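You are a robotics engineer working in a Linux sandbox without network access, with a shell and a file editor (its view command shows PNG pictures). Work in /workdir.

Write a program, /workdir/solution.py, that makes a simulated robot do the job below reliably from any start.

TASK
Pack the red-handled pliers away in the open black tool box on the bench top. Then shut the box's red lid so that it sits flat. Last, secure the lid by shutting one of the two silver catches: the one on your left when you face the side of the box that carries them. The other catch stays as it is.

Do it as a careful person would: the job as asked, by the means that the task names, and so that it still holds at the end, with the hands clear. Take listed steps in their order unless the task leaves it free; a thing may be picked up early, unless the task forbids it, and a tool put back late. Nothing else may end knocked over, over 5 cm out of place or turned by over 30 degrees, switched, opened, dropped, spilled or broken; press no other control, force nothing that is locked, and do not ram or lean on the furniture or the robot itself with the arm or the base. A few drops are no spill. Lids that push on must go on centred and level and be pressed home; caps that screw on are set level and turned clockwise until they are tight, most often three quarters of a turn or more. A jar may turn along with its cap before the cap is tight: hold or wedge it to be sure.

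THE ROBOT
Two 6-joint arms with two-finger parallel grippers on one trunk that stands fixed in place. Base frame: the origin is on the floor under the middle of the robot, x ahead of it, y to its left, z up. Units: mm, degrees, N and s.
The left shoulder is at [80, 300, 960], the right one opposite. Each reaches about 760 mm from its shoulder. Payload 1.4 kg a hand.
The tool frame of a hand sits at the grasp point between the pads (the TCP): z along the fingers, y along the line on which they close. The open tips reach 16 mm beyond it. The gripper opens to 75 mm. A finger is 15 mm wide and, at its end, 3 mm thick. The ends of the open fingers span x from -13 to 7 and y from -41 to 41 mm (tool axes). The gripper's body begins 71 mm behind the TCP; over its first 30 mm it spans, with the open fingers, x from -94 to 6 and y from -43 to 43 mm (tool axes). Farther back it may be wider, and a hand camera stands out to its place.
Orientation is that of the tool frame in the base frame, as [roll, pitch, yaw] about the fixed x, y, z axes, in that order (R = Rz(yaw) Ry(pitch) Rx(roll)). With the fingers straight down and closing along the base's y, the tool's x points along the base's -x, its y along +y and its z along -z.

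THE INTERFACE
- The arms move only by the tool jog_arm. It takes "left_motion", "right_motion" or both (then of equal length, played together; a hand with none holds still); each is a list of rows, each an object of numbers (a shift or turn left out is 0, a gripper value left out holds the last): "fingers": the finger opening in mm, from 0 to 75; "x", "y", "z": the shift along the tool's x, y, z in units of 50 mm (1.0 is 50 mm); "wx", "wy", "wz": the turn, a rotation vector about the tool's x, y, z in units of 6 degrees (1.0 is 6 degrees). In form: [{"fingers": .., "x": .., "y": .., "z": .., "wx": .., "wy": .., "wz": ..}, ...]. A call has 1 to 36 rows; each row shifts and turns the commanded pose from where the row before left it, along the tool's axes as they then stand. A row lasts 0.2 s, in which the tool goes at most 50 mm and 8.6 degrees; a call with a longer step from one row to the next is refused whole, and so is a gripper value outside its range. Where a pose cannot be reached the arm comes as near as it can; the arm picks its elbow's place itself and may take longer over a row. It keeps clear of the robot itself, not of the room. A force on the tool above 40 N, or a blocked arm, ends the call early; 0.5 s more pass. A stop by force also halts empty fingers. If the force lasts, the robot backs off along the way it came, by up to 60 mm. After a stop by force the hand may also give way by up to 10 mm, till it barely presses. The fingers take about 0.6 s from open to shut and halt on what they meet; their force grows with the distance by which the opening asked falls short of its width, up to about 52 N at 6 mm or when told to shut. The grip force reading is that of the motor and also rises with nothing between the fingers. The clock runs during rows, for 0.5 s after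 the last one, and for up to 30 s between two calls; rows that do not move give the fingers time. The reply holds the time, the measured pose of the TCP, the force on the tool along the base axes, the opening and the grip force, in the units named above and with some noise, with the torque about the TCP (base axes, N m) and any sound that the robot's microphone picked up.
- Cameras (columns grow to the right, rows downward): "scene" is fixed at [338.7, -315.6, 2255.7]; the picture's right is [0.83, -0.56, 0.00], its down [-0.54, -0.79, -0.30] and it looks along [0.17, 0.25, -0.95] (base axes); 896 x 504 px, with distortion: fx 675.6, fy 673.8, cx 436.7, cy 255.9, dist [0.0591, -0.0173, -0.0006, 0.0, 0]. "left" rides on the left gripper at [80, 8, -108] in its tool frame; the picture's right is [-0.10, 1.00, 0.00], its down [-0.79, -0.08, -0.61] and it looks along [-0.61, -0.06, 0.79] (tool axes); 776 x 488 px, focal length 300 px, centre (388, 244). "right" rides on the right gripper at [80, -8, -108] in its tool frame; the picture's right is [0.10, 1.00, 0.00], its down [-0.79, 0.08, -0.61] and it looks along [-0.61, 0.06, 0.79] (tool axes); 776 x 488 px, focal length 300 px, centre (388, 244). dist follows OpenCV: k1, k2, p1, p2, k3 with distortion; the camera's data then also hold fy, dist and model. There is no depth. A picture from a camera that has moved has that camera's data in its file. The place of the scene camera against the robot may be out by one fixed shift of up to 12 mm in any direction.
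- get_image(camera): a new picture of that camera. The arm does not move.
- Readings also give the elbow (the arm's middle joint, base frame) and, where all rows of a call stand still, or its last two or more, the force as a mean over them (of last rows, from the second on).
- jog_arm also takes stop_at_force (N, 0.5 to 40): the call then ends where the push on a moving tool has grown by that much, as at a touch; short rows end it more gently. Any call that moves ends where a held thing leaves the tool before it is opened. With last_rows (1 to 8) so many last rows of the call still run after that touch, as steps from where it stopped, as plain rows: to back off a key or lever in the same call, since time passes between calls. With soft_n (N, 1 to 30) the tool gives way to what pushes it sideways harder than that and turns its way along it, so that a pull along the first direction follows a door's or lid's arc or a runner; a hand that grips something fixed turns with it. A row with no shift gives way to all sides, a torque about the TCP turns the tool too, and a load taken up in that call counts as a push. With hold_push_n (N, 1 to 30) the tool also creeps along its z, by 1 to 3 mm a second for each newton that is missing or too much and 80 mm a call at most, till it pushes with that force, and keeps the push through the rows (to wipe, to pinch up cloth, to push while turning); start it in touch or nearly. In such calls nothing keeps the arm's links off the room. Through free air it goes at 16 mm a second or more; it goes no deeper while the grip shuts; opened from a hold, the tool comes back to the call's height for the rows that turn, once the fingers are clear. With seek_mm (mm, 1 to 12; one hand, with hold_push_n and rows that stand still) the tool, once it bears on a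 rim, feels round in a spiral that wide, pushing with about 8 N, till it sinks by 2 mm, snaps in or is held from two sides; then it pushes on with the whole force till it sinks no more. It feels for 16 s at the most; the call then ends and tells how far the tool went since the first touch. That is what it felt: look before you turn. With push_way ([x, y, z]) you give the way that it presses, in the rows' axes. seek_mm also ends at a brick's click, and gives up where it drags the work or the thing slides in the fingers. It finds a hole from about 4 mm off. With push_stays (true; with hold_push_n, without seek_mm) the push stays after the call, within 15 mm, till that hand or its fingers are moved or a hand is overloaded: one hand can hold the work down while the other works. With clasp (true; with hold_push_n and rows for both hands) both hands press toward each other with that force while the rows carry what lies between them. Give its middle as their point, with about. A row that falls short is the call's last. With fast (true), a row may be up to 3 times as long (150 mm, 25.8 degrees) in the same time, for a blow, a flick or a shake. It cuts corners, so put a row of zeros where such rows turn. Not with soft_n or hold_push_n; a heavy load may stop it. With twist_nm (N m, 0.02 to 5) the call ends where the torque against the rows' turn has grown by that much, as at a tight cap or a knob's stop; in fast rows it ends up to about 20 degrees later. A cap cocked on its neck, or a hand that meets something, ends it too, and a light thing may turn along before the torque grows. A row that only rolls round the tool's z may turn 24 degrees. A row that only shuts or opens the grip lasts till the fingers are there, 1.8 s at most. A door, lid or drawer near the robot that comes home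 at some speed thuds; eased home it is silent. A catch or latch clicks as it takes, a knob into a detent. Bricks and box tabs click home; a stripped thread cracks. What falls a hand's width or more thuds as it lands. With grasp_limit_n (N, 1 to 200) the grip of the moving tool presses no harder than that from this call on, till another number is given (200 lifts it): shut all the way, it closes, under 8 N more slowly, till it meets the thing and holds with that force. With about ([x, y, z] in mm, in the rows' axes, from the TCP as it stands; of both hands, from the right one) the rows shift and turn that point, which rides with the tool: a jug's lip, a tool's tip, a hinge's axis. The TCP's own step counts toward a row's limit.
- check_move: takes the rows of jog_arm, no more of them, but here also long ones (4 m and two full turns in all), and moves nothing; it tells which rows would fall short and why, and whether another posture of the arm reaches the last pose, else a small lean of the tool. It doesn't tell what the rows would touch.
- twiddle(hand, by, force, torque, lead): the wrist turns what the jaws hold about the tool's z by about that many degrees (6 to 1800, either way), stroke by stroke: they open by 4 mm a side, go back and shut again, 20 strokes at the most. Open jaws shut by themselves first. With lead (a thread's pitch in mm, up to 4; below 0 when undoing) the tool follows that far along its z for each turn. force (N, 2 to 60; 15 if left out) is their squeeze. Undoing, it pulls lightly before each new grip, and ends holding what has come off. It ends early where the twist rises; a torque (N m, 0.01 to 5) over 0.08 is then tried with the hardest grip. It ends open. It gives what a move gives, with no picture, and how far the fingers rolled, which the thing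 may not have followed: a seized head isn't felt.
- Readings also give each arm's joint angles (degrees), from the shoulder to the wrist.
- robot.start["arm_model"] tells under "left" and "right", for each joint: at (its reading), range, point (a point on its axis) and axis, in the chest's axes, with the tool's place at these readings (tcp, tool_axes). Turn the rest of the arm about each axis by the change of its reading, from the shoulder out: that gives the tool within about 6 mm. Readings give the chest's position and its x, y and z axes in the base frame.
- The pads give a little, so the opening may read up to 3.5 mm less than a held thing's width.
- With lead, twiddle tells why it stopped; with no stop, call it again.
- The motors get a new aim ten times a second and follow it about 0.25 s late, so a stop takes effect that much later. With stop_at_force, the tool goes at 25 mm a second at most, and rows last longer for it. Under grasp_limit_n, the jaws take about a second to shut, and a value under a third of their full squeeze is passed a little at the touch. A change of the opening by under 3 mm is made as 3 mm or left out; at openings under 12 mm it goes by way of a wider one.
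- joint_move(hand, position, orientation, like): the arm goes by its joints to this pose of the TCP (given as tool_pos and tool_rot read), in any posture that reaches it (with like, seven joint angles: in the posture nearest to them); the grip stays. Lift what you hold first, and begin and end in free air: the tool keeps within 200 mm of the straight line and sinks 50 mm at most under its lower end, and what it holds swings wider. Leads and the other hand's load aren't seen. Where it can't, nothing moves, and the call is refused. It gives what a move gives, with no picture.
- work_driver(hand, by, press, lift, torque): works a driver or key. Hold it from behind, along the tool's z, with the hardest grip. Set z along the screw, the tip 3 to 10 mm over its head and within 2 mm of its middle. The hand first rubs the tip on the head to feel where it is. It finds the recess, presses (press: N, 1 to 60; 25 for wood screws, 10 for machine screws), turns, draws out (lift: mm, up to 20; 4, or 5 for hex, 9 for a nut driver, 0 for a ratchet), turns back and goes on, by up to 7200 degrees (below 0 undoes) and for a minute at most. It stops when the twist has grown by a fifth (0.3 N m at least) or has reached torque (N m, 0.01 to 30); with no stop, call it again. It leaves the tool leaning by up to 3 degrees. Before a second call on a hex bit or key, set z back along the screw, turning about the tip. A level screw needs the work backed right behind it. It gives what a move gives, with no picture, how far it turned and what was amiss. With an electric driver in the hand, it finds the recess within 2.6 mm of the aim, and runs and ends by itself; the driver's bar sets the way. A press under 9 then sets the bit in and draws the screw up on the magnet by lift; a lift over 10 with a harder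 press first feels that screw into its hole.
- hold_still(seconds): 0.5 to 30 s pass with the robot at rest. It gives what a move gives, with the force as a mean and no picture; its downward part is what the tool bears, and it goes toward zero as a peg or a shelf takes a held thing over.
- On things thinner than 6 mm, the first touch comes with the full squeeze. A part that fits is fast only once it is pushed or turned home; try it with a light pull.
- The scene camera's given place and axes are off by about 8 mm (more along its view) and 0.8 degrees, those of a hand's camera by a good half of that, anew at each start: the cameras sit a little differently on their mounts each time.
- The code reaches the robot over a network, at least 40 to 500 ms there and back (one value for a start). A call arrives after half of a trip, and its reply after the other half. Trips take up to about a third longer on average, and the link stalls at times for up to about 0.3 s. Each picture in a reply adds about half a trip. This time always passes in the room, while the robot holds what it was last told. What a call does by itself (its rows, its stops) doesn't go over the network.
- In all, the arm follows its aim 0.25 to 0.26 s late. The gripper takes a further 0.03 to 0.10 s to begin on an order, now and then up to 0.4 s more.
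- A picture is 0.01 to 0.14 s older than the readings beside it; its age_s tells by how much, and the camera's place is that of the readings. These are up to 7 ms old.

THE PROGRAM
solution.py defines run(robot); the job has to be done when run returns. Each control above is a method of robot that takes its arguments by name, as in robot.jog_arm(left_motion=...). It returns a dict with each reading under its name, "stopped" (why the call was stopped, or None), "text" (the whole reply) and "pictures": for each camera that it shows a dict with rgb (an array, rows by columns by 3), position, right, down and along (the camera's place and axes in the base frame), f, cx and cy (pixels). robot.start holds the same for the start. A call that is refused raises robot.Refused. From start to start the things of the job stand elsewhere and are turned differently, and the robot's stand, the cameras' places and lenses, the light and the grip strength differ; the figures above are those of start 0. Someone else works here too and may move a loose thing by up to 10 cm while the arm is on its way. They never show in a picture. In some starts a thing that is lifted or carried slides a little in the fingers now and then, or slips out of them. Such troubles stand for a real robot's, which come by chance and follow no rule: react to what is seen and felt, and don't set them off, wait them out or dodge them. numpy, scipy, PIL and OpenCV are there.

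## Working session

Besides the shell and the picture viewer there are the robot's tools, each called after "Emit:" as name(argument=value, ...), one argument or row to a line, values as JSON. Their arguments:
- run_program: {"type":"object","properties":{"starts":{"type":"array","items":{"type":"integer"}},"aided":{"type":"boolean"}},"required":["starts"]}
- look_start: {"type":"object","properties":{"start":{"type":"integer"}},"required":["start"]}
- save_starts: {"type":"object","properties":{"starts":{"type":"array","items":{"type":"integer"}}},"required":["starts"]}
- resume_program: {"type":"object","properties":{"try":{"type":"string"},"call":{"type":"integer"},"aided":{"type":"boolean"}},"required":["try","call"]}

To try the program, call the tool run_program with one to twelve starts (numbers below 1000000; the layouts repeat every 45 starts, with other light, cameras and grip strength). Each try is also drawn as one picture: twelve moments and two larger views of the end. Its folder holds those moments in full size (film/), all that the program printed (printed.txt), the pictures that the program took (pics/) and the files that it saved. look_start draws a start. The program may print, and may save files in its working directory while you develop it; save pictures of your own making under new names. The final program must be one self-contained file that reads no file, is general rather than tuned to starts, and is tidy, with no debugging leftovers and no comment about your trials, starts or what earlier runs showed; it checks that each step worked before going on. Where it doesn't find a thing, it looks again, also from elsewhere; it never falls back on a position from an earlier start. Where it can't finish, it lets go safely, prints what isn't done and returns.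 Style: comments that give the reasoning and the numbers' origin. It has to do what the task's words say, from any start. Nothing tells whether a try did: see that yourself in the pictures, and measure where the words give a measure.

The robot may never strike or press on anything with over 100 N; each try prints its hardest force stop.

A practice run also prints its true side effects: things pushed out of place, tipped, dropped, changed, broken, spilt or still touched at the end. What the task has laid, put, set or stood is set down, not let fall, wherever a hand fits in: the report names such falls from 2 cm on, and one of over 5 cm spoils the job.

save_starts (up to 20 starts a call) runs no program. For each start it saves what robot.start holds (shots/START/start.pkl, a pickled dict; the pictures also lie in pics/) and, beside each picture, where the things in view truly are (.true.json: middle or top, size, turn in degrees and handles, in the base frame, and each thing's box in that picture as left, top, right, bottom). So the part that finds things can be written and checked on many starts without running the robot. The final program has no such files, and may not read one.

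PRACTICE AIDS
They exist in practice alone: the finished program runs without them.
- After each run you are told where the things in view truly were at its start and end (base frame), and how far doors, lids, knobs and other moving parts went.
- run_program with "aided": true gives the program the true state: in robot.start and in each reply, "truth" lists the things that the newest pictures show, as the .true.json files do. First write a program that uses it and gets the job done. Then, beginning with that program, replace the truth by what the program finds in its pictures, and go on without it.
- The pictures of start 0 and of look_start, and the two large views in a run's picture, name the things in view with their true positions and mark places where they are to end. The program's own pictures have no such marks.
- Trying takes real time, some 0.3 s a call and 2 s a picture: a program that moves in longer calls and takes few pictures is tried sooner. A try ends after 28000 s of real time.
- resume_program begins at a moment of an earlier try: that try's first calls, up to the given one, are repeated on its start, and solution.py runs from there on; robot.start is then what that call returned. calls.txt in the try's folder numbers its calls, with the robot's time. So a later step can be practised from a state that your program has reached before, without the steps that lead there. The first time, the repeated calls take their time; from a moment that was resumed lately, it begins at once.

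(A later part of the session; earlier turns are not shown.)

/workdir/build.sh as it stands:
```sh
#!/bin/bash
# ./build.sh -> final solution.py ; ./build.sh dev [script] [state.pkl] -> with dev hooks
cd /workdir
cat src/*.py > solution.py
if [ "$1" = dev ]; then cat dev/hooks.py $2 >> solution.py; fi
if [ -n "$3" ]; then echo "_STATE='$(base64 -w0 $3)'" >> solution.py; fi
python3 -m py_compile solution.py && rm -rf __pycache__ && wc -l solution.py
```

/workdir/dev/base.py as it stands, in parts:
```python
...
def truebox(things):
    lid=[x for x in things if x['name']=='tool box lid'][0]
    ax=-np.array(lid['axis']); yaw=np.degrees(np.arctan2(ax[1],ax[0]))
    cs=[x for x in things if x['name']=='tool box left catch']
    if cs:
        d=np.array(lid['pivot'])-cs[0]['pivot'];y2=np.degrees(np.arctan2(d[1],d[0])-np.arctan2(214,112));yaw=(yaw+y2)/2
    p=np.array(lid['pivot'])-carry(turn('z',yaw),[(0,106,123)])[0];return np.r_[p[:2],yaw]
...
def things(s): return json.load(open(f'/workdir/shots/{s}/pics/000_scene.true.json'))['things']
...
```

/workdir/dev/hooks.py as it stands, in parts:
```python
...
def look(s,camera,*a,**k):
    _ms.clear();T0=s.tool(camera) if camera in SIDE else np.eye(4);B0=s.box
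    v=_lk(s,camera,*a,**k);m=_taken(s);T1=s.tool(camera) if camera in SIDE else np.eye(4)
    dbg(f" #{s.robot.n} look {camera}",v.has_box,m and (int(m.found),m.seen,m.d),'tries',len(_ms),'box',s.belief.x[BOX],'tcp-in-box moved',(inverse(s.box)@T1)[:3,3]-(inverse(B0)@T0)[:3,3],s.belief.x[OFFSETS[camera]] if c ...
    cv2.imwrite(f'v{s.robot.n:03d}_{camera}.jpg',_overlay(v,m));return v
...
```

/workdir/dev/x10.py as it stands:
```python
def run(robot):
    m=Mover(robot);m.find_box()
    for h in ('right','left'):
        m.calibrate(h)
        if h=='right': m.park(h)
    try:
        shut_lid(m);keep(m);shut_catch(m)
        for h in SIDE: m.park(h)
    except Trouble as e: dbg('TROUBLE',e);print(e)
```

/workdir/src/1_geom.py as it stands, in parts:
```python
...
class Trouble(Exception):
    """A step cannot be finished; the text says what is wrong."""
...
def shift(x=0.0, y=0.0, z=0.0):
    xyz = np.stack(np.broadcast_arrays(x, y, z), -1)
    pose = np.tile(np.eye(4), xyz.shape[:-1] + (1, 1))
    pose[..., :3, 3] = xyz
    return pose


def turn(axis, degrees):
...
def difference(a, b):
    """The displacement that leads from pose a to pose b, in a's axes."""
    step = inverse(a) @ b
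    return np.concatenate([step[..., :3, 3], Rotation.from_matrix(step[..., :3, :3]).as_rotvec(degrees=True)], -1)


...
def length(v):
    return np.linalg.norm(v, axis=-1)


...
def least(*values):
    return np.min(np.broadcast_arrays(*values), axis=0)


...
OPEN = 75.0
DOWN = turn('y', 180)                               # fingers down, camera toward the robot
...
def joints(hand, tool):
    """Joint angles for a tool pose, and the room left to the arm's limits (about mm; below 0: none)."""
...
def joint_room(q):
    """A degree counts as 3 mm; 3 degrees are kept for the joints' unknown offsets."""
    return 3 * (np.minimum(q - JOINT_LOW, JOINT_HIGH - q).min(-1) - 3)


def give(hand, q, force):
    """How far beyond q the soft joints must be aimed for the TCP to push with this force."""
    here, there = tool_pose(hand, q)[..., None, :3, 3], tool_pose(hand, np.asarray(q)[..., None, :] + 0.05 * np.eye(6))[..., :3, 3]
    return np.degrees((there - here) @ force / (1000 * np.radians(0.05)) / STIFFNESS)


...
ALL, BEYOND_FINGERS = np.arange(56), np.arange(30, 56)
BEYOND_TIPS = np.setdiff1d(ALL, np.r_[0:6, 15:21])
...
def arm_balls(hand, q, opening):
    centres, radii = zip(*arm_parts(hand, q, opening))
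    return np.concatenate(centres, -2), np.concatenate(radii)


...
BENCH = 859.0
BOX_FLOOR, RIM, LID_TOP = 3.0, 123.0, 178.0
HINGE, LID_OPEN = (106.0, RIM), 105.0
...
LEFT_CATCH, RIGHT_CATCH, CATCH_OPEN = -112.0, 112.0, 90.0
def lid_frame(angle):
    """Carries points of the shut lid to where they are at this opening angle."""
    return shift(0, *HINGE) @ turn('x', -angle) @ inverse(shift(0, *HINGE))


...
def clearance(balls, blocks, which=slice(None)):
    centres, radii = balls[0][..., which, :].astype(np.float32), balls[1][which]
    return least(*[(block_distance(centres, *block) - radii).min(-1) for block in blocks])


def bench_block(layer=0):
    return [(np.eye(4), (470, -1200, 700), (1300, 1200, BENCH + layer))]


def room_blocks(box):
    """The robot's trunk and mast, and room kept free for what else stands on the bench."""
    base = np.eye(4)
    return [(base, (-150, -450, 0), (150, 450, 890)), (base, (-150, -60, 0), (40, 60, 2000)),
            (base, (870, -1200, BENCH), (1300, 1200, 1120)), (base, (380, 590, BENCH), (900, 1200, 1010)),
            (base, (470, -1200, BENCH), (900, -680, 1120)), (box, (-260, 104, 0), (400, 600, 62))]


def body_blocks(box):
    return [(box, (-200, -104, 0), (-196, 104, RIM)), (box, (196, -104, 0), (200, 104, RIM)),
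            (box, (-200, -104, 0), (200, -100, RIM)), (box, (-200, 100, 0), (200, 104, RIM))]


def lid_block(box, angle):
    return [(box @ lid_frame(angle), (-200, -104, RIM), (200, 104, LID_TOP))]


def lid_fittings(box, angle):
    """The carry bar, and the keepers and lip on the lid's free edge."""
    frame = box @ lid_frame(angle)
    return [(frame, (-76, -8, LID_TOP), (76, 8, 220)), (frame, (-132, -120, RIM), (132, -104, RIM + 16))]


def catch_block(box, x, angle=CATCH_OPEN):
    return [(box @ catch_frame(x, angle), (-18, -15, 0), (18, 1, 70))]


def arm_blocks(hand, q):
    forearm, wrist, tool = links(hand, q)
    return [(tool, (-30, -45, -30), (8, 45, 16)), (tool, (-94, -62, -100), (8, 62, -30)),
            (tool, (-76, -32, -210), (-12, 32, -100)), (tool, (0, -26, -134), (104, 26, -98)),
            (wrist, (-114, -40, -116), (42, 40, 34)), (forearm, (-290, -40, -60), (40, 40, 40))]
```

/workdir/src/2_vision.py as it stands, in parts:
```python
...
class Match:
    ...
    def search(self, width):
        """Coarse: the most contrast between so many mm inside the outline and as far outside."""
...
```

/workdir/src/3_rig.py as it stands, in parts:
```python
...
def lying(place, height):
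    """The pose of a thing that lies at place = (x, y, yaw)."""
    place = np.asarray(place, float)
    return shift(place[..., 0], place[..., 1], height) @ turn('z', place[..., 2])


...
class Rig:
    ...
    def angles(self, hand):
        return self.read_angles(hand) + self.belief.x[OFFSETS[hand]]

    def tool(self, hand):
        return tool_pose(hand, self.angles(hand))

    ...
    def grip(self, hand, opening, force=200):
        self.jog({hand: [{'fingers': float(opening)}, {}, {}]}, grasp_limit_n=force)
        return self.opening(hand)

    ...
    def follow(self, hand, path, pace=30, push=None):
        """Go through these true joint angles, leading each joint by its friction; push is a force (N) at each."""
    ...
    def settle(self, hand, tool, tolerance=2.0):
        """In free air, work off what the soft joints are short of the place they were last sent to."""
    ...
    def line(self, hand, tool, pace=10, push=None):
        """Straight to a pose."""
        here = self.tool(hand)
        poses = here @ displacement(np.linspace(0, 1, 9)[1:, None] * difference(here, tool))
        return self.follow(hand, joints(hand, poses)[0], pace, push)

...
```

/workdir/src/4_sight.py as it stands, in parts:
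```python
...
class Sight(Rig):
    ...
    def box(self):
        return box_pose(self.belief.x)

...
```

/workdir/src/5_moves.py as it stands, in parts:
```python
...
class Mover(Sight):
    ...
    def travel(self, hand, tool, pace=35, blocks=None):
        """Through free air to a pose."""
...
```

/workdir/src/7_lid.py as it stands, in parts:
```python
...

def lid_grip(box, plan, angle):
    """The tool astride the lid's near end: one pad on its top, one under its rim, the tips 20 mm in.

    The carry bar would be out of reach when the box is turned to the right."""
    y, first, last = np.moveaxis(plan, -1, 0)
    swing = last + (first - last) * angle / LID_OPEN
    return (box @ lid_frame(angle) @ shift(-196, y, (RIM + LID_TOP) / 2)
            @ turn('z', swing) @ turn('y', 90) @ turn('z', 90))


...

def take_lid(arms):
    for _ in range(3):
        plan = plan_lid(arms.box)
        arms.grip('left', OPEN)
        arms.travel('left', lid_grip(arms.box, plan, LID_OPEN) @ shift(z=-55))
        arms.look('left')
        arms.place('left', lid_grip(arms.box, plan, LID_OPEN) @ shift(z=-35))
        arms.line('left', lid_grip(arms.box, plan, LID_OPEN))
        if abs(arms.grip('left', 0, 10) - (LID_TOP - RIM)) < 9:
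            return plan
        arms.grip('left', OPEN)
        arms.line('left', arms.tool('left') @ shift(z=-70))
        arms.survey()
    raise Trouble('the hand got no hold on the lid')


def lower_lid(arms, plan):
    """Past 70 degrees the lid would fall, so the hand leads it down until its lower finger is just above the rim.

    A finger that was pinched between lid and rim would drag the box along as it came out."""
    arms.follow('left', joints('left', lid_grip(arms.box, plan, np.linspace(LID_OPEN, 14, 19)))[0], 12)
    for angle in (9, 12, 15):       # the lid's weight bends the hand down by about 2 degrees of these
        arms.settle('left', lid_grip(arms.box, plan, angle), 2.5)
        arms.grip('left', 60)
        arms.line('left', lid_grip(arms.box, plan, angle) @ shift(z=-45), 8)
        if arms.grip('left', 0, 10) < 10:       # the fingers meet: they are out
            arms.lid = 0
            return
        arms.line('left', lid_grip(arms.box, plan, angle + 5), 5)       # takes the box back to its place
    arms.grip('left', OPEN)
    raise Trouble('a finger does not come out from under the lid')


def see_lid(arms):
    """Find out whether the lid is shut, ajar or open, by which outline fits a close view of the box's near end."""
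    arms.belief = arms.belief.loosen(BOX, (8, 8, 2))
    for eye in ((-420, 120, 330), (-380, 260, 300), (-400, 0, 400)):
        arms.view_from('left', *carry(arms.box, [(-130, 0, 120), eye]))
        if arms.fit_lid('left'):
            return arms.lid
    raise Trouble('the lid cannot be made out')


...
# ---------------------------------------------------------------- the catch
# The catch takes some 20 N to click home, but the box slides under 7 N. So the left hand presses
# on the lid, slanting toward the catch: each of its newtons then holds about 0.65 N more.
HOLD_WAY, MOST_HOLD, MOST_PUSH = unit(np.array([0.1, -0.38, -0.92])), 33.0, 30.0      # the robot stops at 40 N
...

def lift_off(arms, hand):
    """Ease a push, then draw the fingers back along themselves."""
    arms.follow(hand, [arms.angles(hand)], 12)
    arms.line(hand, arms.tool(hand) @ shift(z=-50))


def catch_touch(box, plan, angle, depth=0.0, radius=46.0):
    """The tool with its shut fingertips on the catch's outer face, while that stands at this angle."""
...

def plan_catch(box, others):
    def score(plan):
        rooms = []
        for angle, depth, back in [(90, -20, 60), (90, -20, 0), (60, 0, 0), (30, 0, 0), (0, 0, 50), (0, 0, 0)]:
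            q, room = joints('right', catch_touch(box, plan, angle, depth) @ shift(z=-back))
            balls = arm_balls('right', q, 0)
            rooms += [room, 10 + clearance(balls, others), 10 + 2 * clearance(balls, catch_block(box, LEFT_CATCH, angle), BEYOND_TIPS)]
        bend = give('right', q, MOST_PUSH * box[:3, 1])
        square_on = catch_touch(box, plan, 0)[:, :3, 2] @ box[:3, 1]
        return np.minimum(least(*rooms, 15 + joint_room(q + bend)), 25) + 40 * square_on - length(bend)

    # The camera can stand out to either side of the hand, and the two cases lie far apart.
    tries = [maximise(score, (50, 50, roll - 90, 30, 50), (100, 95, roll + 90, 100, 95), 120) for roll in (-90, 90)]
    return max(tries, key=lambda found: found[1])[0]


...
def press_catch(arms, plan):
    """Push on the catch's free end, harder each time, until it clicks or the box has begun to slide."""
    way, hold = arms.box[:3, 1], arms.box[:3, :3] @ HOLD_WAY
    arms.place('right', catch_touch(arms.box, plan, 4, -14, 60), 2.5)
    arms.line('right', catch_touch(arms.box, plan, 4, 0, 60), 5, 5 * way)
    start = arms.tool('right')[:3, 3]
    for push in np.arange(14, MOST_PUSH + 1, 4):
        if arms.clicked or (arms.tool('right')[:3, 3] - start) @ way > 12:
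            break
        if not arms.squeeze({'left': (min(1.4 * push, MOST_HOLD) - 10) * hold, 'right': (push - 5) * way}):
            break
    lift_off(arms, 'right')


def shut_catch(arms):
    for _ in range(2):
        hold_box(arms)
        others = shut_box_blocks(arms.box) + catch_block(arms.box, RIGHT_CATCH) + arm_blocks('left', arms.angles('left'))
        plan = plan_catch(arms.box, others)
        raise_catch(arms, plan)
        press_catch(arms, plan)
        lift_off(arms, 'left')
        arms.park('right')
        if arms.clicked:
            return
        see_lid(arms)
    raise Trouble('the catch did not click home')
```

Emit:
run_program(
  starts=[2],
  aided=true,
)

```text
start 2: the program ran to its end; ended at 32 s after 37 calls; force stops 0; side effects: none; picture: runs/026_start2/film.png
truly, at the start (base frame, mm): pliers middle [691.0, -287.0, 868.0], turned -6.0 degrees; tool box top [692.0, -43.0, 863.0], turned 10.0 degrees; tool box lid middle [663.0, 130.0, 1078.0], turned to 105.0 degrees (shut 0.0, open 105.0); tool box left catch middle [605.0, -203.0, 939.0], turned to 90.0 degrees (shut 0.0, open 90.0); rubber mallet middle [650.0, 350.0, 889.0], turned -80.0 degrees; tool box middle [692.0, -43.0, 921.0], turned 10.0 degrees; oily hose clamp middle [680.0, -576.0, 866.0], turned 0.0 degrees; vice screw bar middle [465.0, 700.0, 906.0], turned to -0.0 degrees (shut 0.0, open 200.0); vice jaw middle [540.0, 700.0, 930.0], slid to -0.0 (shut 0.0, open 80.0)
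truly, at the end (base frame, mm): pliers middle [691.0, -287.0, 868.0], turned -6.0 degrees; tool box top [693.0, -43.0, 863.0], turned 9.0 degrees; tool box lid middle [664.0, 130.0, 1078.0], turned to 105.0 degrees (shut 0.0, open 105.0); tool box left catch middle [606.0, -202.0, 939.0], turned to 90.0 degrees (shut 0.0, open 90.0); tool box middle [693.0, -43.0, 921.0], turned 9.0 degrees; oily hose clamp middle [680.0, -576.0, 866.0], turned 0.0 degrees
truly, parts that move: tool box lid turns from 0 (shut) to 105 (open) degrees: 105 at the start, 105 to 105 on the way, 105 at the end; tool box left catch turns from 0 (shut) to 90 (open) degrees: 90 at the start, 90 to 90 on the way, 90 at the end; vice screw bar turns from 0 (shut) to 200 (open) degrees: -0 at the start, -0 to -0 on the way, -0 at the end; vice jaw slides from 0 (shut) to 80 (open) mm: -0 at the start, -0 to -0 on the way, -0 at the end
```

```bash
cd /workdir && grep "^[0-9]" runs/026_start2/dbg.txt | cut -c1-230 | head -30
```

```text
0 1 0 40 right hand would fall short: row 27 (row 27: the arm would meet the other arm; short by 12.0 mm and 0.0 degrees; no clear posture reaches the last pose from here; it does with the tool turned by [21.0, 2.0, 22.0] degrees 
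0 2 0 0 right hand would fall short: row 21, 22, 23, 24, 25, 26, 27 (row 21: the arm would meet the other arm; short by 10.0 mm and 0.0 degrees; no clear posture reaches the last pose from here)
0 3 0 40 right hand would fall short: row 27 (row 27: the arm would meet the other arm; short by 5.0 mm and 0.0 degrees; no clear posture reaches the last pose from here; it does with the tool turned by [15.0, -3.0, -1.0] degrees 
0 4 0 0 right hand would fall short: row 24, 25, 26, 27 (row 24: the arm would meet the other arm; short by 4.0 mm and 0.0 degrees; no clear posture reaches the last pose from here; it does with the tool turned by [23.0, 4.0, 18.0
0 5 0 40 right hand would fall short: row 21, 22, 23, 24, 25, 26, 27 (row 21: the arm would meet the other arm; short by 7.0 mm and 0.0 degrees; no clear posture reaches the last pose from here)
0 6 0 0 right hand would fall short: row 25, 26, 27 (row 25: the arm would meet the other arm; short by 8.0 mm and 0.0 degrees; no clear posture reaches the last pose from here; it does with the tool turned by [27.0, -13.0, 0.0] d
0 7 0 40 right hand would fall short: row 26, 27 (row 26: the arm would meet the other arm; short by 9.0 mm and 0.0 degrees; no clear posture reaches the last pose from here; it does with the tool turned by [14.0, -5.0, -2.0] degr
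0 8 0 0 right hand would fall short: row 26, 27 (row 26: the arm would meet the other arm; short by 4.0 mm and 0.0 degrees; no clear posture reaches the last pose from here; it does with the tool turned by [10.0, -11.0, -3.0] degr
0 9 0 40 right hand would fall short: row 25, 26, 27 (row 25: the arm would meet the other arm; short by 9.0 mm and 0.0 degrees; no clear posture reaches the last pose from here)
1 2 75 0 right hand would fall short: row 25, 26, 27 (row 25: the arm would meet the other arm; short by 12.0 mm and 0.0 degrees; no clear posture reaches the last pose from here)
1 3 75 40 right hand would fall short: row 27 (row 27: the arm would meet the other arm; short by 12.0 mm and 0.0 degrees; no clear posture reaches the last pose from here)
1 4 75 0 right hand would fall short: row 1, 26, 27 (row 1: joint 4 at its end (1 is at the shoulder); short by 199.0 mm and 54.0 degrees; no clear posture reaches the last pose from here; it does with the tool turned by [25.0, -1
1 5 75 40 right hand would fall short: row 27 (row 27: the arm would meet the other arm; short by 11.0 mm and 0.0 degrees; no clear posture reaches the last pose from here)
1 6 75 0 right hand would fall short: row 24, 25, 26, 27 (row 24: the arm would meet the other arm; short by 4.0 mm and 0.0 degrees; no clear posture reaches the last pose from here)
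1 7 75 40 right hand would fall short: row 25, 26, 27 (row 25: the arm would meet the other arm; short by 11.0 mm and 0.0 degrees; no clear posture reaches the last pose from here)
1 8 75 0 right hand would fall short: row 27 (row 27: the arm would meet the other arm; short by 5.0 mm and 0.0 degrees; no clear posture reaches the last pose from here; it does with the tool turned by [25.0, -16.0, 5.0] degrees 
1 10 75 0 right hand would fall short: row 24, 25, 26, 27 (row 24: the arm would meet the other arm; short by 5.0 mm and 0.0 degrees; no clear posture reaches the last pose from here)
1 11 75 40 right hand would fall short: row 1, 2, 3, 4, 5, 6, 7, 8, 9, 10, 11, 12 (row 1: joint 4 at its end (1 is at the shoulder); short by 274.0 mm and 72.0 degrees; another posture of the arm reaches the last pose)
2 0 40 0 right hand would fall short: row 27 (row 27: the arm would meet the other arm; short by 12.0 mm and 0.0 degrees; no clear posture reaches the last pose from here)
2 1 40 40 right hand would fall short: row 25, 26, 27 (row 25: the arm would meet the other arm; short by 10.0 mm and 0.0 degrees; no clear posture reaches the last pose from here)
2 2 40 0 right hand would fall short: row 26, 27 (row 26: the arm would meet the other arm; short by 11.0 mm and 0.0 degrees; no clear posture reaches the last pose from here)
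2 3 40 40 right hand would fall short: row 26, 27 (row 26: the arm would meet the other arm; short by 12.0 mm and 0.0 degrees; no clear posture reaches the last pose from here)
2 4 40 0 right hand would fall short: row 25, 26, 27 (row 25: the arm would meet the other arm; short by 4.0 mm and 0.0 degrees; no clear posture reaches the last pose from here; it does with the tool turned by [0.0, -8.0, -12.0] 
2 6 40 0 right hand would fall short: row 1, 26, 27 (row 1: joint 4 at its end (1 is at the shoulder); short by 201.0 mm and 66.0 degrees; no clear posture reaches the last pose from here; it does with the tool turned by [4.0, 2.0
2 7 40 40 right hand would fall short: row 23, 24, 25, 26, 27 (row 23: the arm would meet the other arm; short by 4.0 mm and 0.0 degrees; no clear posture reaches the last pose from here; it does with the tool turned by [21.0, -21
2 8 40 0 right hand would fall short: row 22, 23, 24, 25, 26, 27 (row 22: the arm would meet the other arm; short by 6.0 mm and 0.0 degrees; no clear posture reaches the last pose from here)
2 9 40 40 right hand would fall short: row 22, 23, 24, 25, 26, 27 (row 22: the arm would meet the other arm; short by 9.0 mm and 0.0 degrees; no clear posture reaches the last pose from here; it does with the tool turned by [10.0,
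```

```bash
cd /workdir && cat > dev/t30.py <<'E'
exec(open('dev/base.py').read())
import re
for L,R0,R,wl,wr,t in pickle.load(open('runs/026_start2/meet.pkl','rb')):
    m=re.search(r'\(row (\d+): the arm would meet the other arm; short by ([\d.]+)',t)
    if not m: continue
    y=(int(m[1])-1)*10-float(m[2]);T=shift(y=y)@R0
    a,ra=arm_balls('left',joints('left',L)[0],wl);b,rb=arm_balls('right',joints('right',T)[0],wr)
    D=length(a[:,None]-b[None])-ra[:,None]-rb[None]
    i,j=np.unravel_index(D[30:,30:].argmin(),(26,26))
    print(wl,wr,'all %.0f'%D.min(),'body-body %.0f'%D[30:,30:].min(),(i+30,j+30),'finger-body %.0f'%min(D[:30,30:].min(),D[30:,:30].min()),'no camera %.0f'%np.delete(np.delete(D,np.r_[0:30,43:47],0),np.r_[0:30,43:47],1).min(),(T-L)[:3,3])
E
python3 dev/t30.py
```

```text
0 40 all -27 body-body -22 (np.int64(34), np.int64(38)) finger-body -27 no camera -22 [ -1.  120.5  -1.2]
0 0 all -17 body-body -9 (np.int64(33), np.int64(33)) finger-body -17 no camera -9 [-1.  62.5 -1.2]
0 40 all -34 body-body -11 (np.int64(36), np.int64(38)) finger-body -34 no camera -11 [ -1.  127.5  -1.2]
0 0 all -26 body-body -10 (np.int64(31), np.int64(31)) finger-body -26 no camera -10 [-7.1 98.5  6.3]
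0 40 all -23 body-body -15 (np.int64(30), np.int64(34)) finger-body -23 no camera -15 [-14.2  65.5  21.4]
0 0 all -30 body-body -7 (np.int64(37), np.int64(38)) finger-body -30 no camera -7 [  4.9 104.5 -44.2]
0 40 all -13 body-body -11 (np.int64(36), np.int64(33)) finger-body -13 no camera -11 [  2.3 113.5 -18.9]
0 0 all -1 body-body -1 (np.int64(36), np.int64(36)) finger-body -1 no camera -1 [-29.6 118.5 -18.8]
0 40 all -7 body-body -7 (np.int64(33), np.int64(36)) finger-body -7 no camera -7 [-44.7 103.5   0.7]
75 0 all -17 body-body 2 (np.int64(36), np.int64(34)) finger-body -17 no camera 2 [-1.6 98.   4.1]
75 40 all -32 body-body -1 (np.int64(36), np.int64(37)) finger-body -32 no camera -1 [ -1.6 118.    4.1]
75 40 all -27 body-body -19 (np.int64(43), np.int64(43)) finger-body -27 no camera -12 [ 30.  119.   -0.8]
75 0 all -23 body-body 16 (np.int64(36), np.int64(37)) finger-body -23 no camera 16 [ 9.2 96.  39.3]
75 40 all -24 body-body 10 (np.int64(43), np.int64(46)) finger-body -24 no camera 19 [-19.3  99.   10.2]
75 0 all -14 body-body 2 (np.int64(37), np.int64(38)) finger-body -13 no camera 2 [  0.1 125.  -35.4]
75 0 all -21 body-body -7 (np.int64(36), np.int64(34)) finger-body -21 no camera -7 [30.3 95.   5.4]
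40 0 all -18 body-body -18 (np.int64(36), np.int64(37)) finger-body -16 no camera -18 [ -2.8 117.3   1.9]
40 40 all -18 body-body -14 (np.int64(36), np.int64(36)) finger-body -18 no camera -14 [-2.8 99.3  1.9]
40 0 all -30 body-body -9 (np.int64(36), np.int64(38)) finger-body -30 no camera -9 [ -2.8 108.3   1.9]
40 40 all -26 body-body 1 (np.int64(36), np.int64(38)) finger-body -26 no camera 1 [ -2.8 107.3   1.9]
40 0 all -19 body-body -19 (np.int64(37), np.int64(30)) finger-body -15 no camera -19 [-27.2 105.3 -89.4]
40 40 all -16 body-body -13 (np.int64(36), np.int64(36)) finger-body -16 no camera -13 [ -6.9  85.3 -20.4]
40 0 all -12 body-body 2 (np.int64(33), np.int64(36)) finger-body -12 no camera 2 [-13.8  73.3   9.5]
40 40 all -21 body-body -19 (np.int64(37), np.int64(33)) finger-body -21 no camera -19 [ 41.8  70.3 -54.3]
```

```bash
cd /workdir
python3 - <<'E'
s=open('src/7_lid.py').read()
a=s.index('def lid_grip');b=s.index('def take_lid')
s=s[:a]+'''LID_DEPTH, RAMP = LID_TOP - RIM, 27.0       # the steepest ramp at which the open fingers still span the lid


def lid_grip(box, plan, angle, back=0.0, ramp=0.0, opening=LID_DEPTH):
    """The tool astride the lid's near end: one pad on its top, one under its rim, the tips 19 mm in.

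    The carry bar would be out of reach when the box is turned to the right."""
    y, first, last = np.moveaxis(plan, -1, 0)
    swing = last + (first - last) * angle / LID_OPEN
    return (box @ lid_frame(angle) @ shift(-199, y, RIM) @ turn('y', ramp) @ shift(3 - back, 0, opening / 2)
            @ turn('z', swing) @ turn('y', 90) @ turn('z', 90))


def plan_lid(box):
    others = bench_block(20) + room_blocks(box) + catch_block(box, LEFT_CATCH)

    def score(plan):
        rooms = []
        for angle, *rest in [(LID_OPEN, 55), (LID_OPEN,), (80,), (55,), (30, 0, RAMP / 2, OPEN), (5, 0, RAMP, OPEN), (5, 45, RAMP, OPEN)]:
            q, room = joints('left', lid_grip(box, plan, angle, *rest))
            balls = arm_balls('left', q, OPEN)
            rooms += [room, clearance(balls, others), clearance(balls, lid_block(box, angle) + body_blocks(box), BEYOND_FINGERS)]
        return np.minimum(least(*rooms), 35) - 0.1 * np.abs(plan[:, 1:]).sum(1) - 0.05 * np.abs(plan[:, 0] + 50)

    return maximise(score, (-65, -40, -40), (-10, 40, 40), 150)[0]


'''+s[b:]
s=s.replace("lid_grip(arms.box, plan, LID_OPEN) @ shift(z=-55)","lid_grip(arms.box, plan, LID_OPEN, 55)").replace("lid_grip(arms.box, plan, LID_OPEN) @ shift(z=-35)","lid_grip(arms.box, plan, LID_OPEN, 35)").replace("- (LID_TOP - RIM)) < 9","- LID_DEPTH) < 9")
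a=s.index('def lower_lid');b=s.index('def see_lid')
s=s[:a]+'''def lower_lid(arms, plan):
    """Past 70 degrees the lid would fall, so the hand leads it down until its lower finger is just above the rim.

    A level pad grips so well that it would drag the box along as it came out. Pitched down, it is a ramp."""
    arms.follow('left', joints('left', lid_grip(arms.box, plan, np.linspace(LID_OPEN, 50, 12)))[0], 12)
    arms.grip('left', OPEN)
    poses = lid_grip(arms.box, plan, np.linspace(45, 14, 9), 0, np.linspace(0, RAMP, 9), OPEN)
    arms.follow('left', joints('left', poses)[0], 10)
    for angle in (10, 13, 16):      # the lid's weight bends the hand down by 2 or 3 degrees of these
        arms.settle('left', lid_grip(arms.box, plan, angle, 0, RAMP, OPEN), 2.5)
        arms.line('left', lid_grip(arms.box, plan, angle, 45, RAMP, OPEN), 8)
        if arms.grip('left', 0, 10) < 10:       # the fingers meet: they are out
            arms.lid = 0
            return
        arms.grip('left', OPEN)
        arms.line('left', lid_grip(arms.box, plan, angle + 5, 0, RAMP, OPEN), 5)        # takes the box back to its place
    raise Trouble('a finger does not come out from under the lid')


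'''+s[b:]
a=s.index('# The catch takes some');b=s.index('def lift_off')
s=s[:a]+'''# The catch takes up to 40 N to click home, but the box slides under a few. So the left hand
# pushes back just as hard from behind, and a little downward, which adds to the bench's friction.

HOLD_WAY, SEAT_PUSH, SEAT_OPENING = np.array([0, -0.87, -0.5]), np.array([0, -3.0, -5.0]), 40.0
MOST_PUSH = 34.0        # the robot stops at a reading of 40 N, and the joints' friction adds to that


def shut_box_blocks(box):
    return bench_block(20) + room_blocks(box) + body_blocks(box) + lid_block(box, 0)


def seat(box, plan):
    """The tool astride the lid's back edge, one fingertip on its top and one on its back, where neither can slip."""
    x, slant, lean = np.moveaxis(plan, -1, 0)
    between_tips = shift(x, HINGE[0] - SEAT_OPENING / 2 * np.cos(np.radians(slant)), LID_TOP - SEAT_OPENING / 2 * np.sin(np.radians(slant)))
    return box @ between_tips @ turn('x', -slant) @ turn('y', -lean) @ DOWN @ shift(z=-16)


def plan_hold(box):
    """A stiff posture for the left hand, about opposite the catch."""
    others, force = shut_box_blocks(box) + lid_fittings(box, 0), MOST_PUSH * box[:3, :3] @ HOLD_WAY

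    def score(plan):
        rooms = []
        for back in (45, 0):
            q, room = joints('left', seat(box, plan) @ shift(z=-back))
            balls = arm_balls('left', q, SEAT_OPENING)
            rooms += [room - 5, clearance(balls, others, BEYOND_FINGERS), 20 + 2 * clearance(balls, others, BEYOND_TIPS)]
        bend = give('left', q, force)
        return np.minimum(least(*rooms, 15 + joint_room(q + bend)), 20) - 0.5 * length(bend) - 0.1 * np.abs(plan[:, 0] - LEFT_CATCH)

    return maximise(score, (-170, 25, -20), (-100, 60, 65), 200)[0]


def hold_box(arms):
    plan = plan_hold(arms.box)
    arms.grip('left', SEAT_OPENING)
    arms.travel('left', seat(arms.box, plan) @ shift(z=-45))
    arms.look('left')
    arms.line('left', seat(arms.box, plan), 6, arms.box[:3, :3] @ SEAT_PUSH)
    if length(difference(seat(arms.box, plan), arms.tool('left'))[1:3]) > 15:
        raise Trouble('the lid is not felt where it would lie if it were flat')


'''+s[b:]
s=s.replace("def plan_catch(box, others):\n","def plan_catch(box, others, holder):\n    \"\"\"The robot keeps the hands' aims apart, so even aimed deep into the box they must not meet.\"\"\"\n")
s=s.replace('''        return np.minimum(least(*rooms, 15 + joint_room(q + bend)), 25) + 40''','''        apart = clearance(arm_balls('right', q + bend, 0), holder, BEYOND_FINGERS)
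        return np.minimum(least(*rooms, 15 + joint_room(q + bend), apart), 25) + 40''')
s=s.replace('''    way, hold = arms.box[:3, 1], arms.box[:3, :3] @ HOLD_WAY
''','''    way = arms.box[:3, 1]
''')
s=s.replace("@ way > 12:","@ way > 25:")
s=s.replace("{'left': (min(1.4 * push, MOST_HOLD) - 10) * hold, 'right'","{'left': arms.box[:3, :3] @ (push * HOLD_WAY - SEAT_PUSH), 'right'")
s=s.replace('''        plan = plan_catch(arms.box, others)
''','''        aimed = arms.angles('left') + give('left', arms.angles('left'), MOST_PUSH * arms.box[:3, :3] @ HOLD_WAY)
        plan = plan_catch(arms.box, others, arm_blocks('left', aimed)[1:])
''')
open('src/7_lid.py','w').write(s)
E
cat > dev/t31.py <<'E'
exec(open('dev/base.py').read())
mx=maximise;vals=[]
def maximise(*a,**k):
    r=mx(*a,**k);vals.append(r[1]);return r
for n in range(30):
    b=truebox(things(n));box=lying(b,BENCH);vals.clear()
    pl=plan_lid(box);p=plan_hold(box);q,room=joints('left',seat(box,p));bend=give('left',q,MOST_PUSH*box[:3,:3]@HOLD_WAY)
    others=shut_box_blocks(box)+catch_block(box,RIGHT_CATCH)+arm_blocks('left',q)
    pc=plan_catch(box,others,arm_blocks('left',q+bend)[1:]);qr,rr=joints('right',catch_touch(box,pc,0,0,60));br=give('right',qr,MOST_PUSH*box[:3,1])
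    a,ra=arm_balls('left',q+bend,40);c,rb=arm_balls('right',qr+br,0);D=(length(a[:,None]-c[None])-ra[:,None]-rb[None])[30:,30:].min()
    print(n,b.round(),'lid',pl.round(),round(vals[0]),'hold',p.round(),round(room),bend.round(),round(joint_room(q+bend)),'| R',pc.round(),round(rr),br.round(),round(joint_room(qr+br)),'apart',round(D))
E
python3 dev/t31.py | sed 's/\. / /g; s/\.\]/]/g; s/  */ /g'
```

```text
0 [677 -31 4] lid [-50 -0 0] 35 hold [-112 57 11] 86 [10 7 3 0 0 0] 103 | R [72 72 84 73 78] 28 [13 -0 0 3 -7 2] 8 apart 151
1 [708 163 2] lid [-50 -0 -0] 35 hold [-112 60 24] 64 [11 6 4 8 -2 0] 55 | R [78 73 70 79 89] 57 [13 0 -0 -1 1 1] 61 apart 130
2 [692 -43 10] lid [-50 -0 -11] 34 hold [-112 58 12] 126 [10 7 3 0 0 0] 127 | R [57 74 90 63 79] 29 [13 -0 1 5 -9 1] 3 apart 146
3 [669 122 -12] lid [-50 -0 -0] 35 hold [-112 60 33] 69 [11 5 4 12 -2 0] 40 | R [76 80 43 83 93] 93 [10 1 -2 -1 2 0] 89 apart 184
4 [660 -19 0] lid [-50 -0 -0] 35 hold [-112 58 10] 59 [10 6 3 0 0 0] 72 | R [77 73 68 67 93] 43 [12 -0 0 -0 -5 1] 29 apart 171
5 [676 58 -18] lid [-50 -0 -0] 35 hold [-112 60 37] 57 [11 6 4 14 -4 0] 54 | R [74 80 42 81 95] 69 [ 9 1 -2 -1 1 1] 66 apart 181
6 [720 82 -6] lid [-50 -0 -0] 35 hold [-112 60 29] 39 [12 6 4 10 -4 0] 68 | R [78 73 69 81 89] 56 [12 0 -1 -1 3 1] 65 apart 133
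7 [717 65 -9] lid [-50 -0 -0] 35 hold [-112 60 32] 36 [12 6 4 12 -5 0] 69 | R [78 72 71 81 92] 64 [12 0 -1 -0 3 0] 74 apart 140
8 [697 152 1] lid [-50 -0 -0] 35 hold [-112 60 22] 70 [11 6 4 7 -1 0] 50 | R [78 73 70 80 88] 55 [13 0 -1 -1 2 1] 61 apart 140
9 [668 71 7] lid [-50 -0 -0] 35 hold [-112 58 9] 76 [10 6 3 -0 0 0] 77 | R [77 73 70 71 84] 40 [13 -0 0 0 -5 2] 25 apart 155
10 [710 127 0] lid [-50 -0 -0] 35 hold [-112 60 24] 58 [11 6 4 8 -2 0] 60 | R [78 72 71 81 89] 48 [13 0 -0 -1 3 1] 56 apart 133
11 [685 46 0] lid [-50 -0 -0] 35 hold [-112 60 16] 61 [11 6 3 4 -0 0] 66 | R [78 73 70 76 86] 41 [12 0 -0 -1 -1 1] 38 apart 155
12 [684 144 1] lid [-50 -0 -0] 35 hold [-112 60 22] 73 [11 5 4 7 -1 0] 51 | R [79 72 71 81 90] 53 [13 0 -1 -1 3 0] 62 apart 152
13 [652 187 -2] lid [-50 -0 -0] 35 hold [-112 60 27] 70 [10 5 4 10 -1 0] 45 | R [73 74 62 79 92] 86 [11 0 -1 -1 1 0] 90 apart 181
14 [723 64 2] lid [-50 -0 -0] 35 hold [-112 60 20] 40 [11 6 4 6 -2 0] 77 | R [77 73 70 76 87] 40 [14 0 -0 -0 -1 1] 37 apart 123
15 [710 -2 0] lid [-50 -0 -0] 35 hold [-112 60 17] 31 [11 7 4 4 -1 0] 83 | R [77 73 70 71 94] 41 [13 -0 0 -0 -3 0] 32 apart 137
16 [675 -14 -26] lid [-50 -0 -0] 35 hold [-112 60 42] 31 [12 6 4 16 -7 0] 55 | R [62 82 46 82 95] 56 [ 8 1 -3 -1 2 0] 53 apart 177
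17 [694 160 -17] lid [-50 -0 -0] 35 hold [-112 60 45] 59 [11 5 5 17 -5 0] 47 | R [76 81 38 83 94] 102 [ 9 1 -2 -2 1 1] 96 apart 177
18 [681 66 -31] lid [-50 -0 -0] 35 hold [-112 60 53] 42 [11 6 5 19 -8 0] 36 | R [66 80 49 81 95] 64 [ 6 1 -4 -1 2 0] 61 apart 190
19 [682 131 22] lid [-50 0 0] 35 hold [-112 57 11] 116 [8 6 3 0 0 0] 116 | R [50 74 71 61 95] 35 [15 -0 0 -1 -8 1] 10 apart 133
20 [691 -36 18] lid [-32 6 -19] 32 hold [-112 58 13] 154 [8 7 3 0 0 0] 154 | R [ 51 54 178 58 72] 16 [14 -1 1 7 -8 -5] 20 apart 142
21 [680 99 21] lid [-50 -0 -0] 35 hold [-112 57 12] 124 [8 6 3 0 0 0] 124 | R [50 74 70 58 95] 36 [ 15 -0 0 -1 -10 1] 7 apart 140
22 [707 194 18] lid [-50 -0 -0] 35 hold [-112 58 9] 67 [10 6 3 0 0 0] 67 | R [50 74 70 60 92] 20 [16 -0 0 0 -9 1] 40 apart 105
23 [679 -35 -4] lid [-50 -0 -0] 35 hold [-112 60 16] 41 [11 6 4 4 -0 0] 79 | R [76 73 67 70 92] 43 [12 -0 0 0 -3 1] 34 apart 161
24 [684 -38 5] lid [-50 0 -0] 35 hold [-112 57 11] 71 [10 7 3 0 0 0] 103 | R [70 72 87 71 78] 28 [13 -0 0 3 -7 2] 8 apart 147
25 [701 96 20] lid [-50 -0 -2] 35 hold [-112 57 12] 123 [9 6 3 0 0 0] 123 | R [51 74 70 59 95] 35 [15 -0 0 -1 -9 1] 7 apart 125
26 [682 5 -17] lid [-50 -0 -0] 35 hold [-112 60 33] 40 [12 6 4 12 -4 0] 65 | R [78 82 35 83 94] 73 [10 0 -2 -1 2 1] 71 apart 168
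27 [685 169 -8] lid [-50 -0 -0] 35 hold [-112 60 34] 69 [11 5 4 13 -2 0] 41 | R [71 75 60 80 92] 101 [11 1 -2 -1 2 0] 106 apart 170
28 [714 10 14] lid [-50 0 -9] 34 hold [-112 58 12] 124 [10 7 3 0 0 0] 125 | R [51 74 70 56 95] 39 [ 14 -0 1 -1 -11 1] 7 apart 128
29 [706 47 -31] lid [-50 -0 -0] 35 hold [-112 60 55] 25 [ 12 6 5 19 -11 0] 35 | R [77 81 39 83 95] 72 [ 6 1 -3 -2 1 0] 67 apart 172
```

```bash
cd /workdir && python3 - <<'E'
s=open('src/7_lid.py').read()
s=s.replace("def plan_catch(box, others, holder):\n    \"\"\"The robot keeps the hands' aims apart, so even aimed deep into the box they must not meet.\"\"\"\n","def plan_catch(box, others):\n")
s=s.replace('''        apart = clearance(arm_balls('right', q + bend, 0), holder, BEYOND_FINGERS)
''','').replace("joint_room(q + bend), apart)","joint_room(q + bend))")
s=s.replace('''        aimed = arms.angles('left') + give('left', arms.angles('left'), MOST_PUSH * arms.box[:3, :3] @ HOLD_WAY)
        plan = plan_catch(arms.box, others, arm_blocks('left', aimed)[1:])
''','''        plan = plan_catch(arms.box, others)
''')
open('src/7_lid.py','w').write(s)
E
grep -n "holder\|apart\b" src/7_lid.py; ./build.sh dev dev/x10.py && timeout 500 python3 dev/sim.py 20 29 && grep -c . /tmp/dry/dbg.txt && tail -12 /tmp/dry/dbg.txt | cut -c1-170
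```

```text
157:    # The camera can stand out to either side of the hand, and the two cases lie far apart.
1239 solution.py
the catch did not click home
20 dry ok 11.0
the catch did not click home
29 dry ok 12.1
158
   #66 squeeze ('left', 21, array([-111.1,   95.2,  160.3])) ('right', 21, array([-110.5, -125.4,  146.9]))
   #67 squeeze ('left', 25, array([-111.1,   95.2,  160.3])) ('right', 25, array([-110.5, -125.4,  146.9]))
   #68 squeeze ('left', 29, array([-111.1,   95.2,  160.3])) ('right', 29, array([-110.5, -125.4,  146.9]))
   #69 t=193 r to [ 504.4    3.5 1004.8] err [ 1.5  1.2 -2.8] dq [ 0.1  0.4 -0.4  0.4  0.3 -0.3] F [-0.3, 0.1, -0.1] w 0.0 
   #70 t=195 r to [473.6 -33.3 998.9] err [-1.7 -1.1  2.5] dq [-0.2 -0.4  0.4 -0.4 -0.3  0.3] F [-0.3, 0.1, -0.1] w 0.0 
 #71 truth pliers@[671, -328, 868]/69.0/1 x lid=105.0 catch=90.0 ol box@[706, 47, 921]/-31.0/0
   #72 t=195 l to [ 620.6  219.3 1024.3] err [ 0.4 -1.2 -0.3] dq [ 0.2 -0.2  0.4 -0.4  0.3  0.3] F [-1.4, -0.2, 0.3] w 40.0 
   #73 t=197 l to [ 600.7  261.  1039.6] err [-0.2  1.1 -1.6] dq [-0.1  0.4 -0.4  0.4 -0.3 -0.3] F [-1.4, -0.2, 0.3] w 40.0 
   #74 t=201 r to [ 270. -340. 1010.] err [-1.1 -1.5  3.1] dq [-0.1 -0.4 -0.4  0.4  0.3 -0.3] F [-0.3, 0.1, -0.1] w 0.0 
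   #75 t=204 l to [ 422.6  273.5 1145.7] err [-3.   1.8 -0.8] dq [-0.1 -0.4  0.4  0.4  0.3 -0.3] F [-1.4, -0.2, 0.3] w 40.0 
 #76 look left False (0, 144, array([0., 0., 0., 0., 0., 0.])) tries 1 box [673.8  66.9 -30.8] tcp-in-box moved [0. 0. 0.] [0. 0. 0. 0. 0. 0.]
TROUBLE the catch did not click home
```

Emit:
run_program(
  starts=[20,22,2,29],
  aided=true,
)

```text
start 20: the program ran to its end; ended at 98 s after 42 calls; force stops 0; side effects: tool box lid is still touched; picture: runs/027_start20/film.png
truly, at the start (base frame, mm): pliers middle [660.0, -310.0, 868.0], turned 19.0 degrees; tool box top [691.0, -36.0, 863.0], turned 18.0 degrees; tool box lid middle [637.0, 131.0, 1078.0], turned to 105.0 degrees (shut 0.0, open 105.0); tool box left catch middle [628.0, -206.0, 939.0], turned to 90.0 degrees (shut 0.0, open 90.0); rubber mallet middle [650.0, 350.0, 889.0], turned -80.0 degrees; tool box middle [691.0, -36.0, 921.0], turned 18.0 degrees; oily hose clamp middle [680.0, -576.0, 866.0], turned 0.0 degrees; vice screw bar middle [465.0, 700.0, 906.0], turned to -0.0 degrees (shut 0.0, open 200.0); vice jaw middle [540.0, 700.0, 930.0], slid to -0.0 (shut 0.0, open 80.0)
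truly, at the end (base frame, mm): pliers middle [660.0, -310.0, 868.0], turned 19.0 degrees; tool box lid middle [696.0, -47.0, 1026.0], turned to -0.0 degrees (shut 0.0, open 105.0); tool box left catch middle [639.0, -216.0, 939.0], turned to 90.0 degrees (shut 0.0, open 90.0); tool box middle [695.0, -44.0, 921.0], turned 20.0 degrees; rubber mallet middle [650.0, 350.0, 889.0], turned -80.0 degrees; tool box right catch middle [849.0, -140.0, 939.0], turned to 90.0 degrees (shut 0.0, open 90.0); steel angle bracket middle [860.0, 291.0, 885.0], turned -70.0 degrees
truly, parts that move: tool box lid turns from 0 (shut) to 105 (open) degrees: 105 at the start, -0 to 105 on the way, -0 at the end; tool box left catch turns from 0 (shut) to 90 (open) degrees: 90 at the start, 90 to 90 on the way, 90 at the end; vice screw bar turns from 0 (shut) to 200 (open) degrees: -0 at the start, -0 to -0 on the way, -0 at the end; vice jaw slides from 0 (shut) to 80 (open) mm: -0 at the start, -0 to -0 on the way, -0 at the end; tool box right catch turns from 0 (shut) to 90 (open) degrees: 90 at the start, 90 to 90 on the way, 90 at the end
the lid is not felt where it would lie if it were flat

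start 22: the program ran to its end; ended at 109 s after 44 calls; force stops 0; side effects: tool box lid is still touched; picture: runs/027_start22/film.png
truly, at the start (base frame, mm): pliers middle [670.0, -185.0, 868.0], turned -127.0 degrees; tool box top [707.0, 194.0, 863.0], turned 18.0 degrees; tool box lid middle [654.0, 361.0, 1078.0], turned to 105.0 degrees (shut 0.0, open 105.0); tool box left catch middle [643.0, 24.0, 939.0], turned to 90.0 degrees (shut 0.0, open 90.0); oily hose clamp middle [680.0, -376.0, 866.0], turned 0.0 degrees; oily hose clamp middle [680.0, -506.0, 866.0], turned 0.0 degrees; rubber mallet middle [650.0, 550.0, 889.0], turned -80.0 degrees; greasy bearing middle [600.0, -650.0, 866.0], turned 0.0 degrees; tool box middle [707.0, 194.0, 921.0], turned 18.0 degrees
truly, at the end (base frame, mm): pliers middle [670.0, -185.0, 868.0], turned -127.0 degrees; tool box lid middle [713.0, 181.0, 1026.0], turned to -0.0 degrees (shut 0.0, open 105.0); tool box left catch middle [655.0, 12.0, 939.0], turned to 90.0 degrees (shut 0.0, open 90.0); tool box middle [712.0, 184.0, 921.0], turned 20.0 degrees; rubber mallet middle [650.0, 550.0, 889.0], turned -80.0 degrees; tool box right catch middle [866.0, 88.0, 939.0], turned to 90.0 degrees (shut 0.0, open 90.0); steel angle bracket middle [860.0, 498.0, 885.0], turned -70.0 degrees; oily hose clamp middle [680.0, -376.0, 866.0], turned 0.0 degrees
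truly, parts that move: tool box lid turns from 0 (shut) to 105 (open) degrees: 105 at the start, -0 to 105 on the way, -0 at the end; tool box left catch turns from 0 (shut) to 90 (open) degrees: 90 at the start, 90 to 90 on the way, 90 at the end; tool box right catch turns from 0 (shut) to 90 (open) degrees: 90 at the start, 90 to 90 on the way, 90 at the end
the lid is not felt where it would lie if it were flat

start 2: the program ran to its end; ended at 109 s after 42 calls; force stops 0; side effects: tool box lid is still touched; picture: runs/027_start2/film.png
truly, at the start (base frame, mm): pliers middle [691.0, -287.0, 868.0], turned -6.0 degrees; tool box top [692.0, -43.0, 863.0], turned 10.0 degrees; tool box lid middle [663.0, 130.0, 1078.0], turned to 105.0 degrees (shut 0.0, open 105.0); tool box left catch middle [605.0, -203.0, 939.0], turned to 90.0 degrees (shut 0.0, open 90.0); rubber mallet middle [650.0, 350.0, 889.0], turned -80.0 degrees; tool box middle [692.0, -43.0, 921.0], turned 10.0 degrees; oily hose clamp middle [680.0, -576.0, 866.0], turned 0.0 degrees; vice screw bar middle [465.0, 700.0, 906.0], turned to -0.0 degrees (shut 0.0, open 200.0); vice jaw middle [540.0, 700.0, 930.0], slid to -0.0 (shut 0.0, open 80.0)
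truly, at the end (base frame, mm): pliers middle [691.0, -287.0, 868.0], turned -6.0 degrees; tool box lid middle [696.0, -59.0, 1026.0], turned to -0.0 degrees (shut 0.0, open 105.0); tool box left catch middle [617.0, -219.0, 939.0], turned to 90.0 degrees (shut 0.0, open 90.0); tool box middle [695.0, -55.0, 921.0], turned 12.0 degrees; rubber mallet middle [650.0, 350.0, 889.0], turned -80.0 degrees; tool box right catch middle [835.0, -171.0, 939.0], turned to 90.0 degrees (shut 0.0, open 90.0); steel angle bracket middle [860.0, 265.0, 885.0], turned -70.0 degrees
truly, parts that move: tool box lid turns from 0 (shut) to 105 (open) degrees: 105 at the start, -0 to 105 on the way, -0 at the end; tool box left catch turns from 0 (shut) to 90 (open) degrees: 90 at the start, 90 to 90 on the way, 90 at the end; vice screw bar turns from 0 (shut) to 200 (open) degrees: -0 at the start, -0 to -0 on the way, -0 at the end; vice jaw slides from 0 (shut) to 80 (open) mm: -0 at the start, -0 to -0 on the way, -0 at the end; tool box right catch turns from 0 (shut) to 90 (open) degrees: 90 at the start, 90 to 90 on the way, 90 at the end
the lid is not felt where it would lie if it were flat

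start 29: the program ran to its end; ended at 156 s after 61 calls; force stops 0; side effects: none; picture: runs/027_start29/film.png
truly, at the start (base frame, mm): pliers middle [671.0, -328.0, 868.0], turned 69.0 degrees; tool box top [706.0, 47.0, 863.0], turned -31.0 degrees; tool box lid middle [796.0, 198.0, 1078.0], turned to 105.0 degrees (shut 0.0, open 105.0); tool box left catch middle [537.0, -19.0, 939.0], turned to 90.0 degrees (shut 0.0, open 90.0); rubber mallet middle [650.0, 450.0, 889.0], turned -80.0 degrees; oily hose clamp middle [680.0, -476.0, 866.0], turned 0.0 degrees; tool box right catch middle [729.0, -133.0, 939.0], turned to 90.0 degrees (shut 0.0, open 90.0); tool box middle [706.0, 47.0, 921.0], turned -31.0 degrees; oily hose clamp middle [680.0, -606.0, 866.0], turned 0.0 degrees
truly, at the end (base frame, mm): pliers middle [671.0, -328.0, 868.0], turned 69.0 degrees; tool box lid middle [715.0, 36.0, 1026.0], turned to -0.0 degrees (shut 0.0, open 105.0); tool box left catch middle [560.0, -9.0, 986.0], turned to 0.0 degrees (shut 0.0, open 90.0); rubber mallet middle [650.0, 450.0, 889.0], turned -80.0 degrees
truly, parts that move: tool box lid turns from 0 (shut) to 105 (open) degrees: 105 at the start, -0 to 105 on the way, -0 at the end; tool box left catch turns from 0 (shut) to 90 (open) degrees: 90 at the start, 0 to 90 on the way, 0 at the end; tool box right catch turns from 0 (shut) to 90 (open) degrees: 90 at the start, 90 to 90 on the way, 90 at the end
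```

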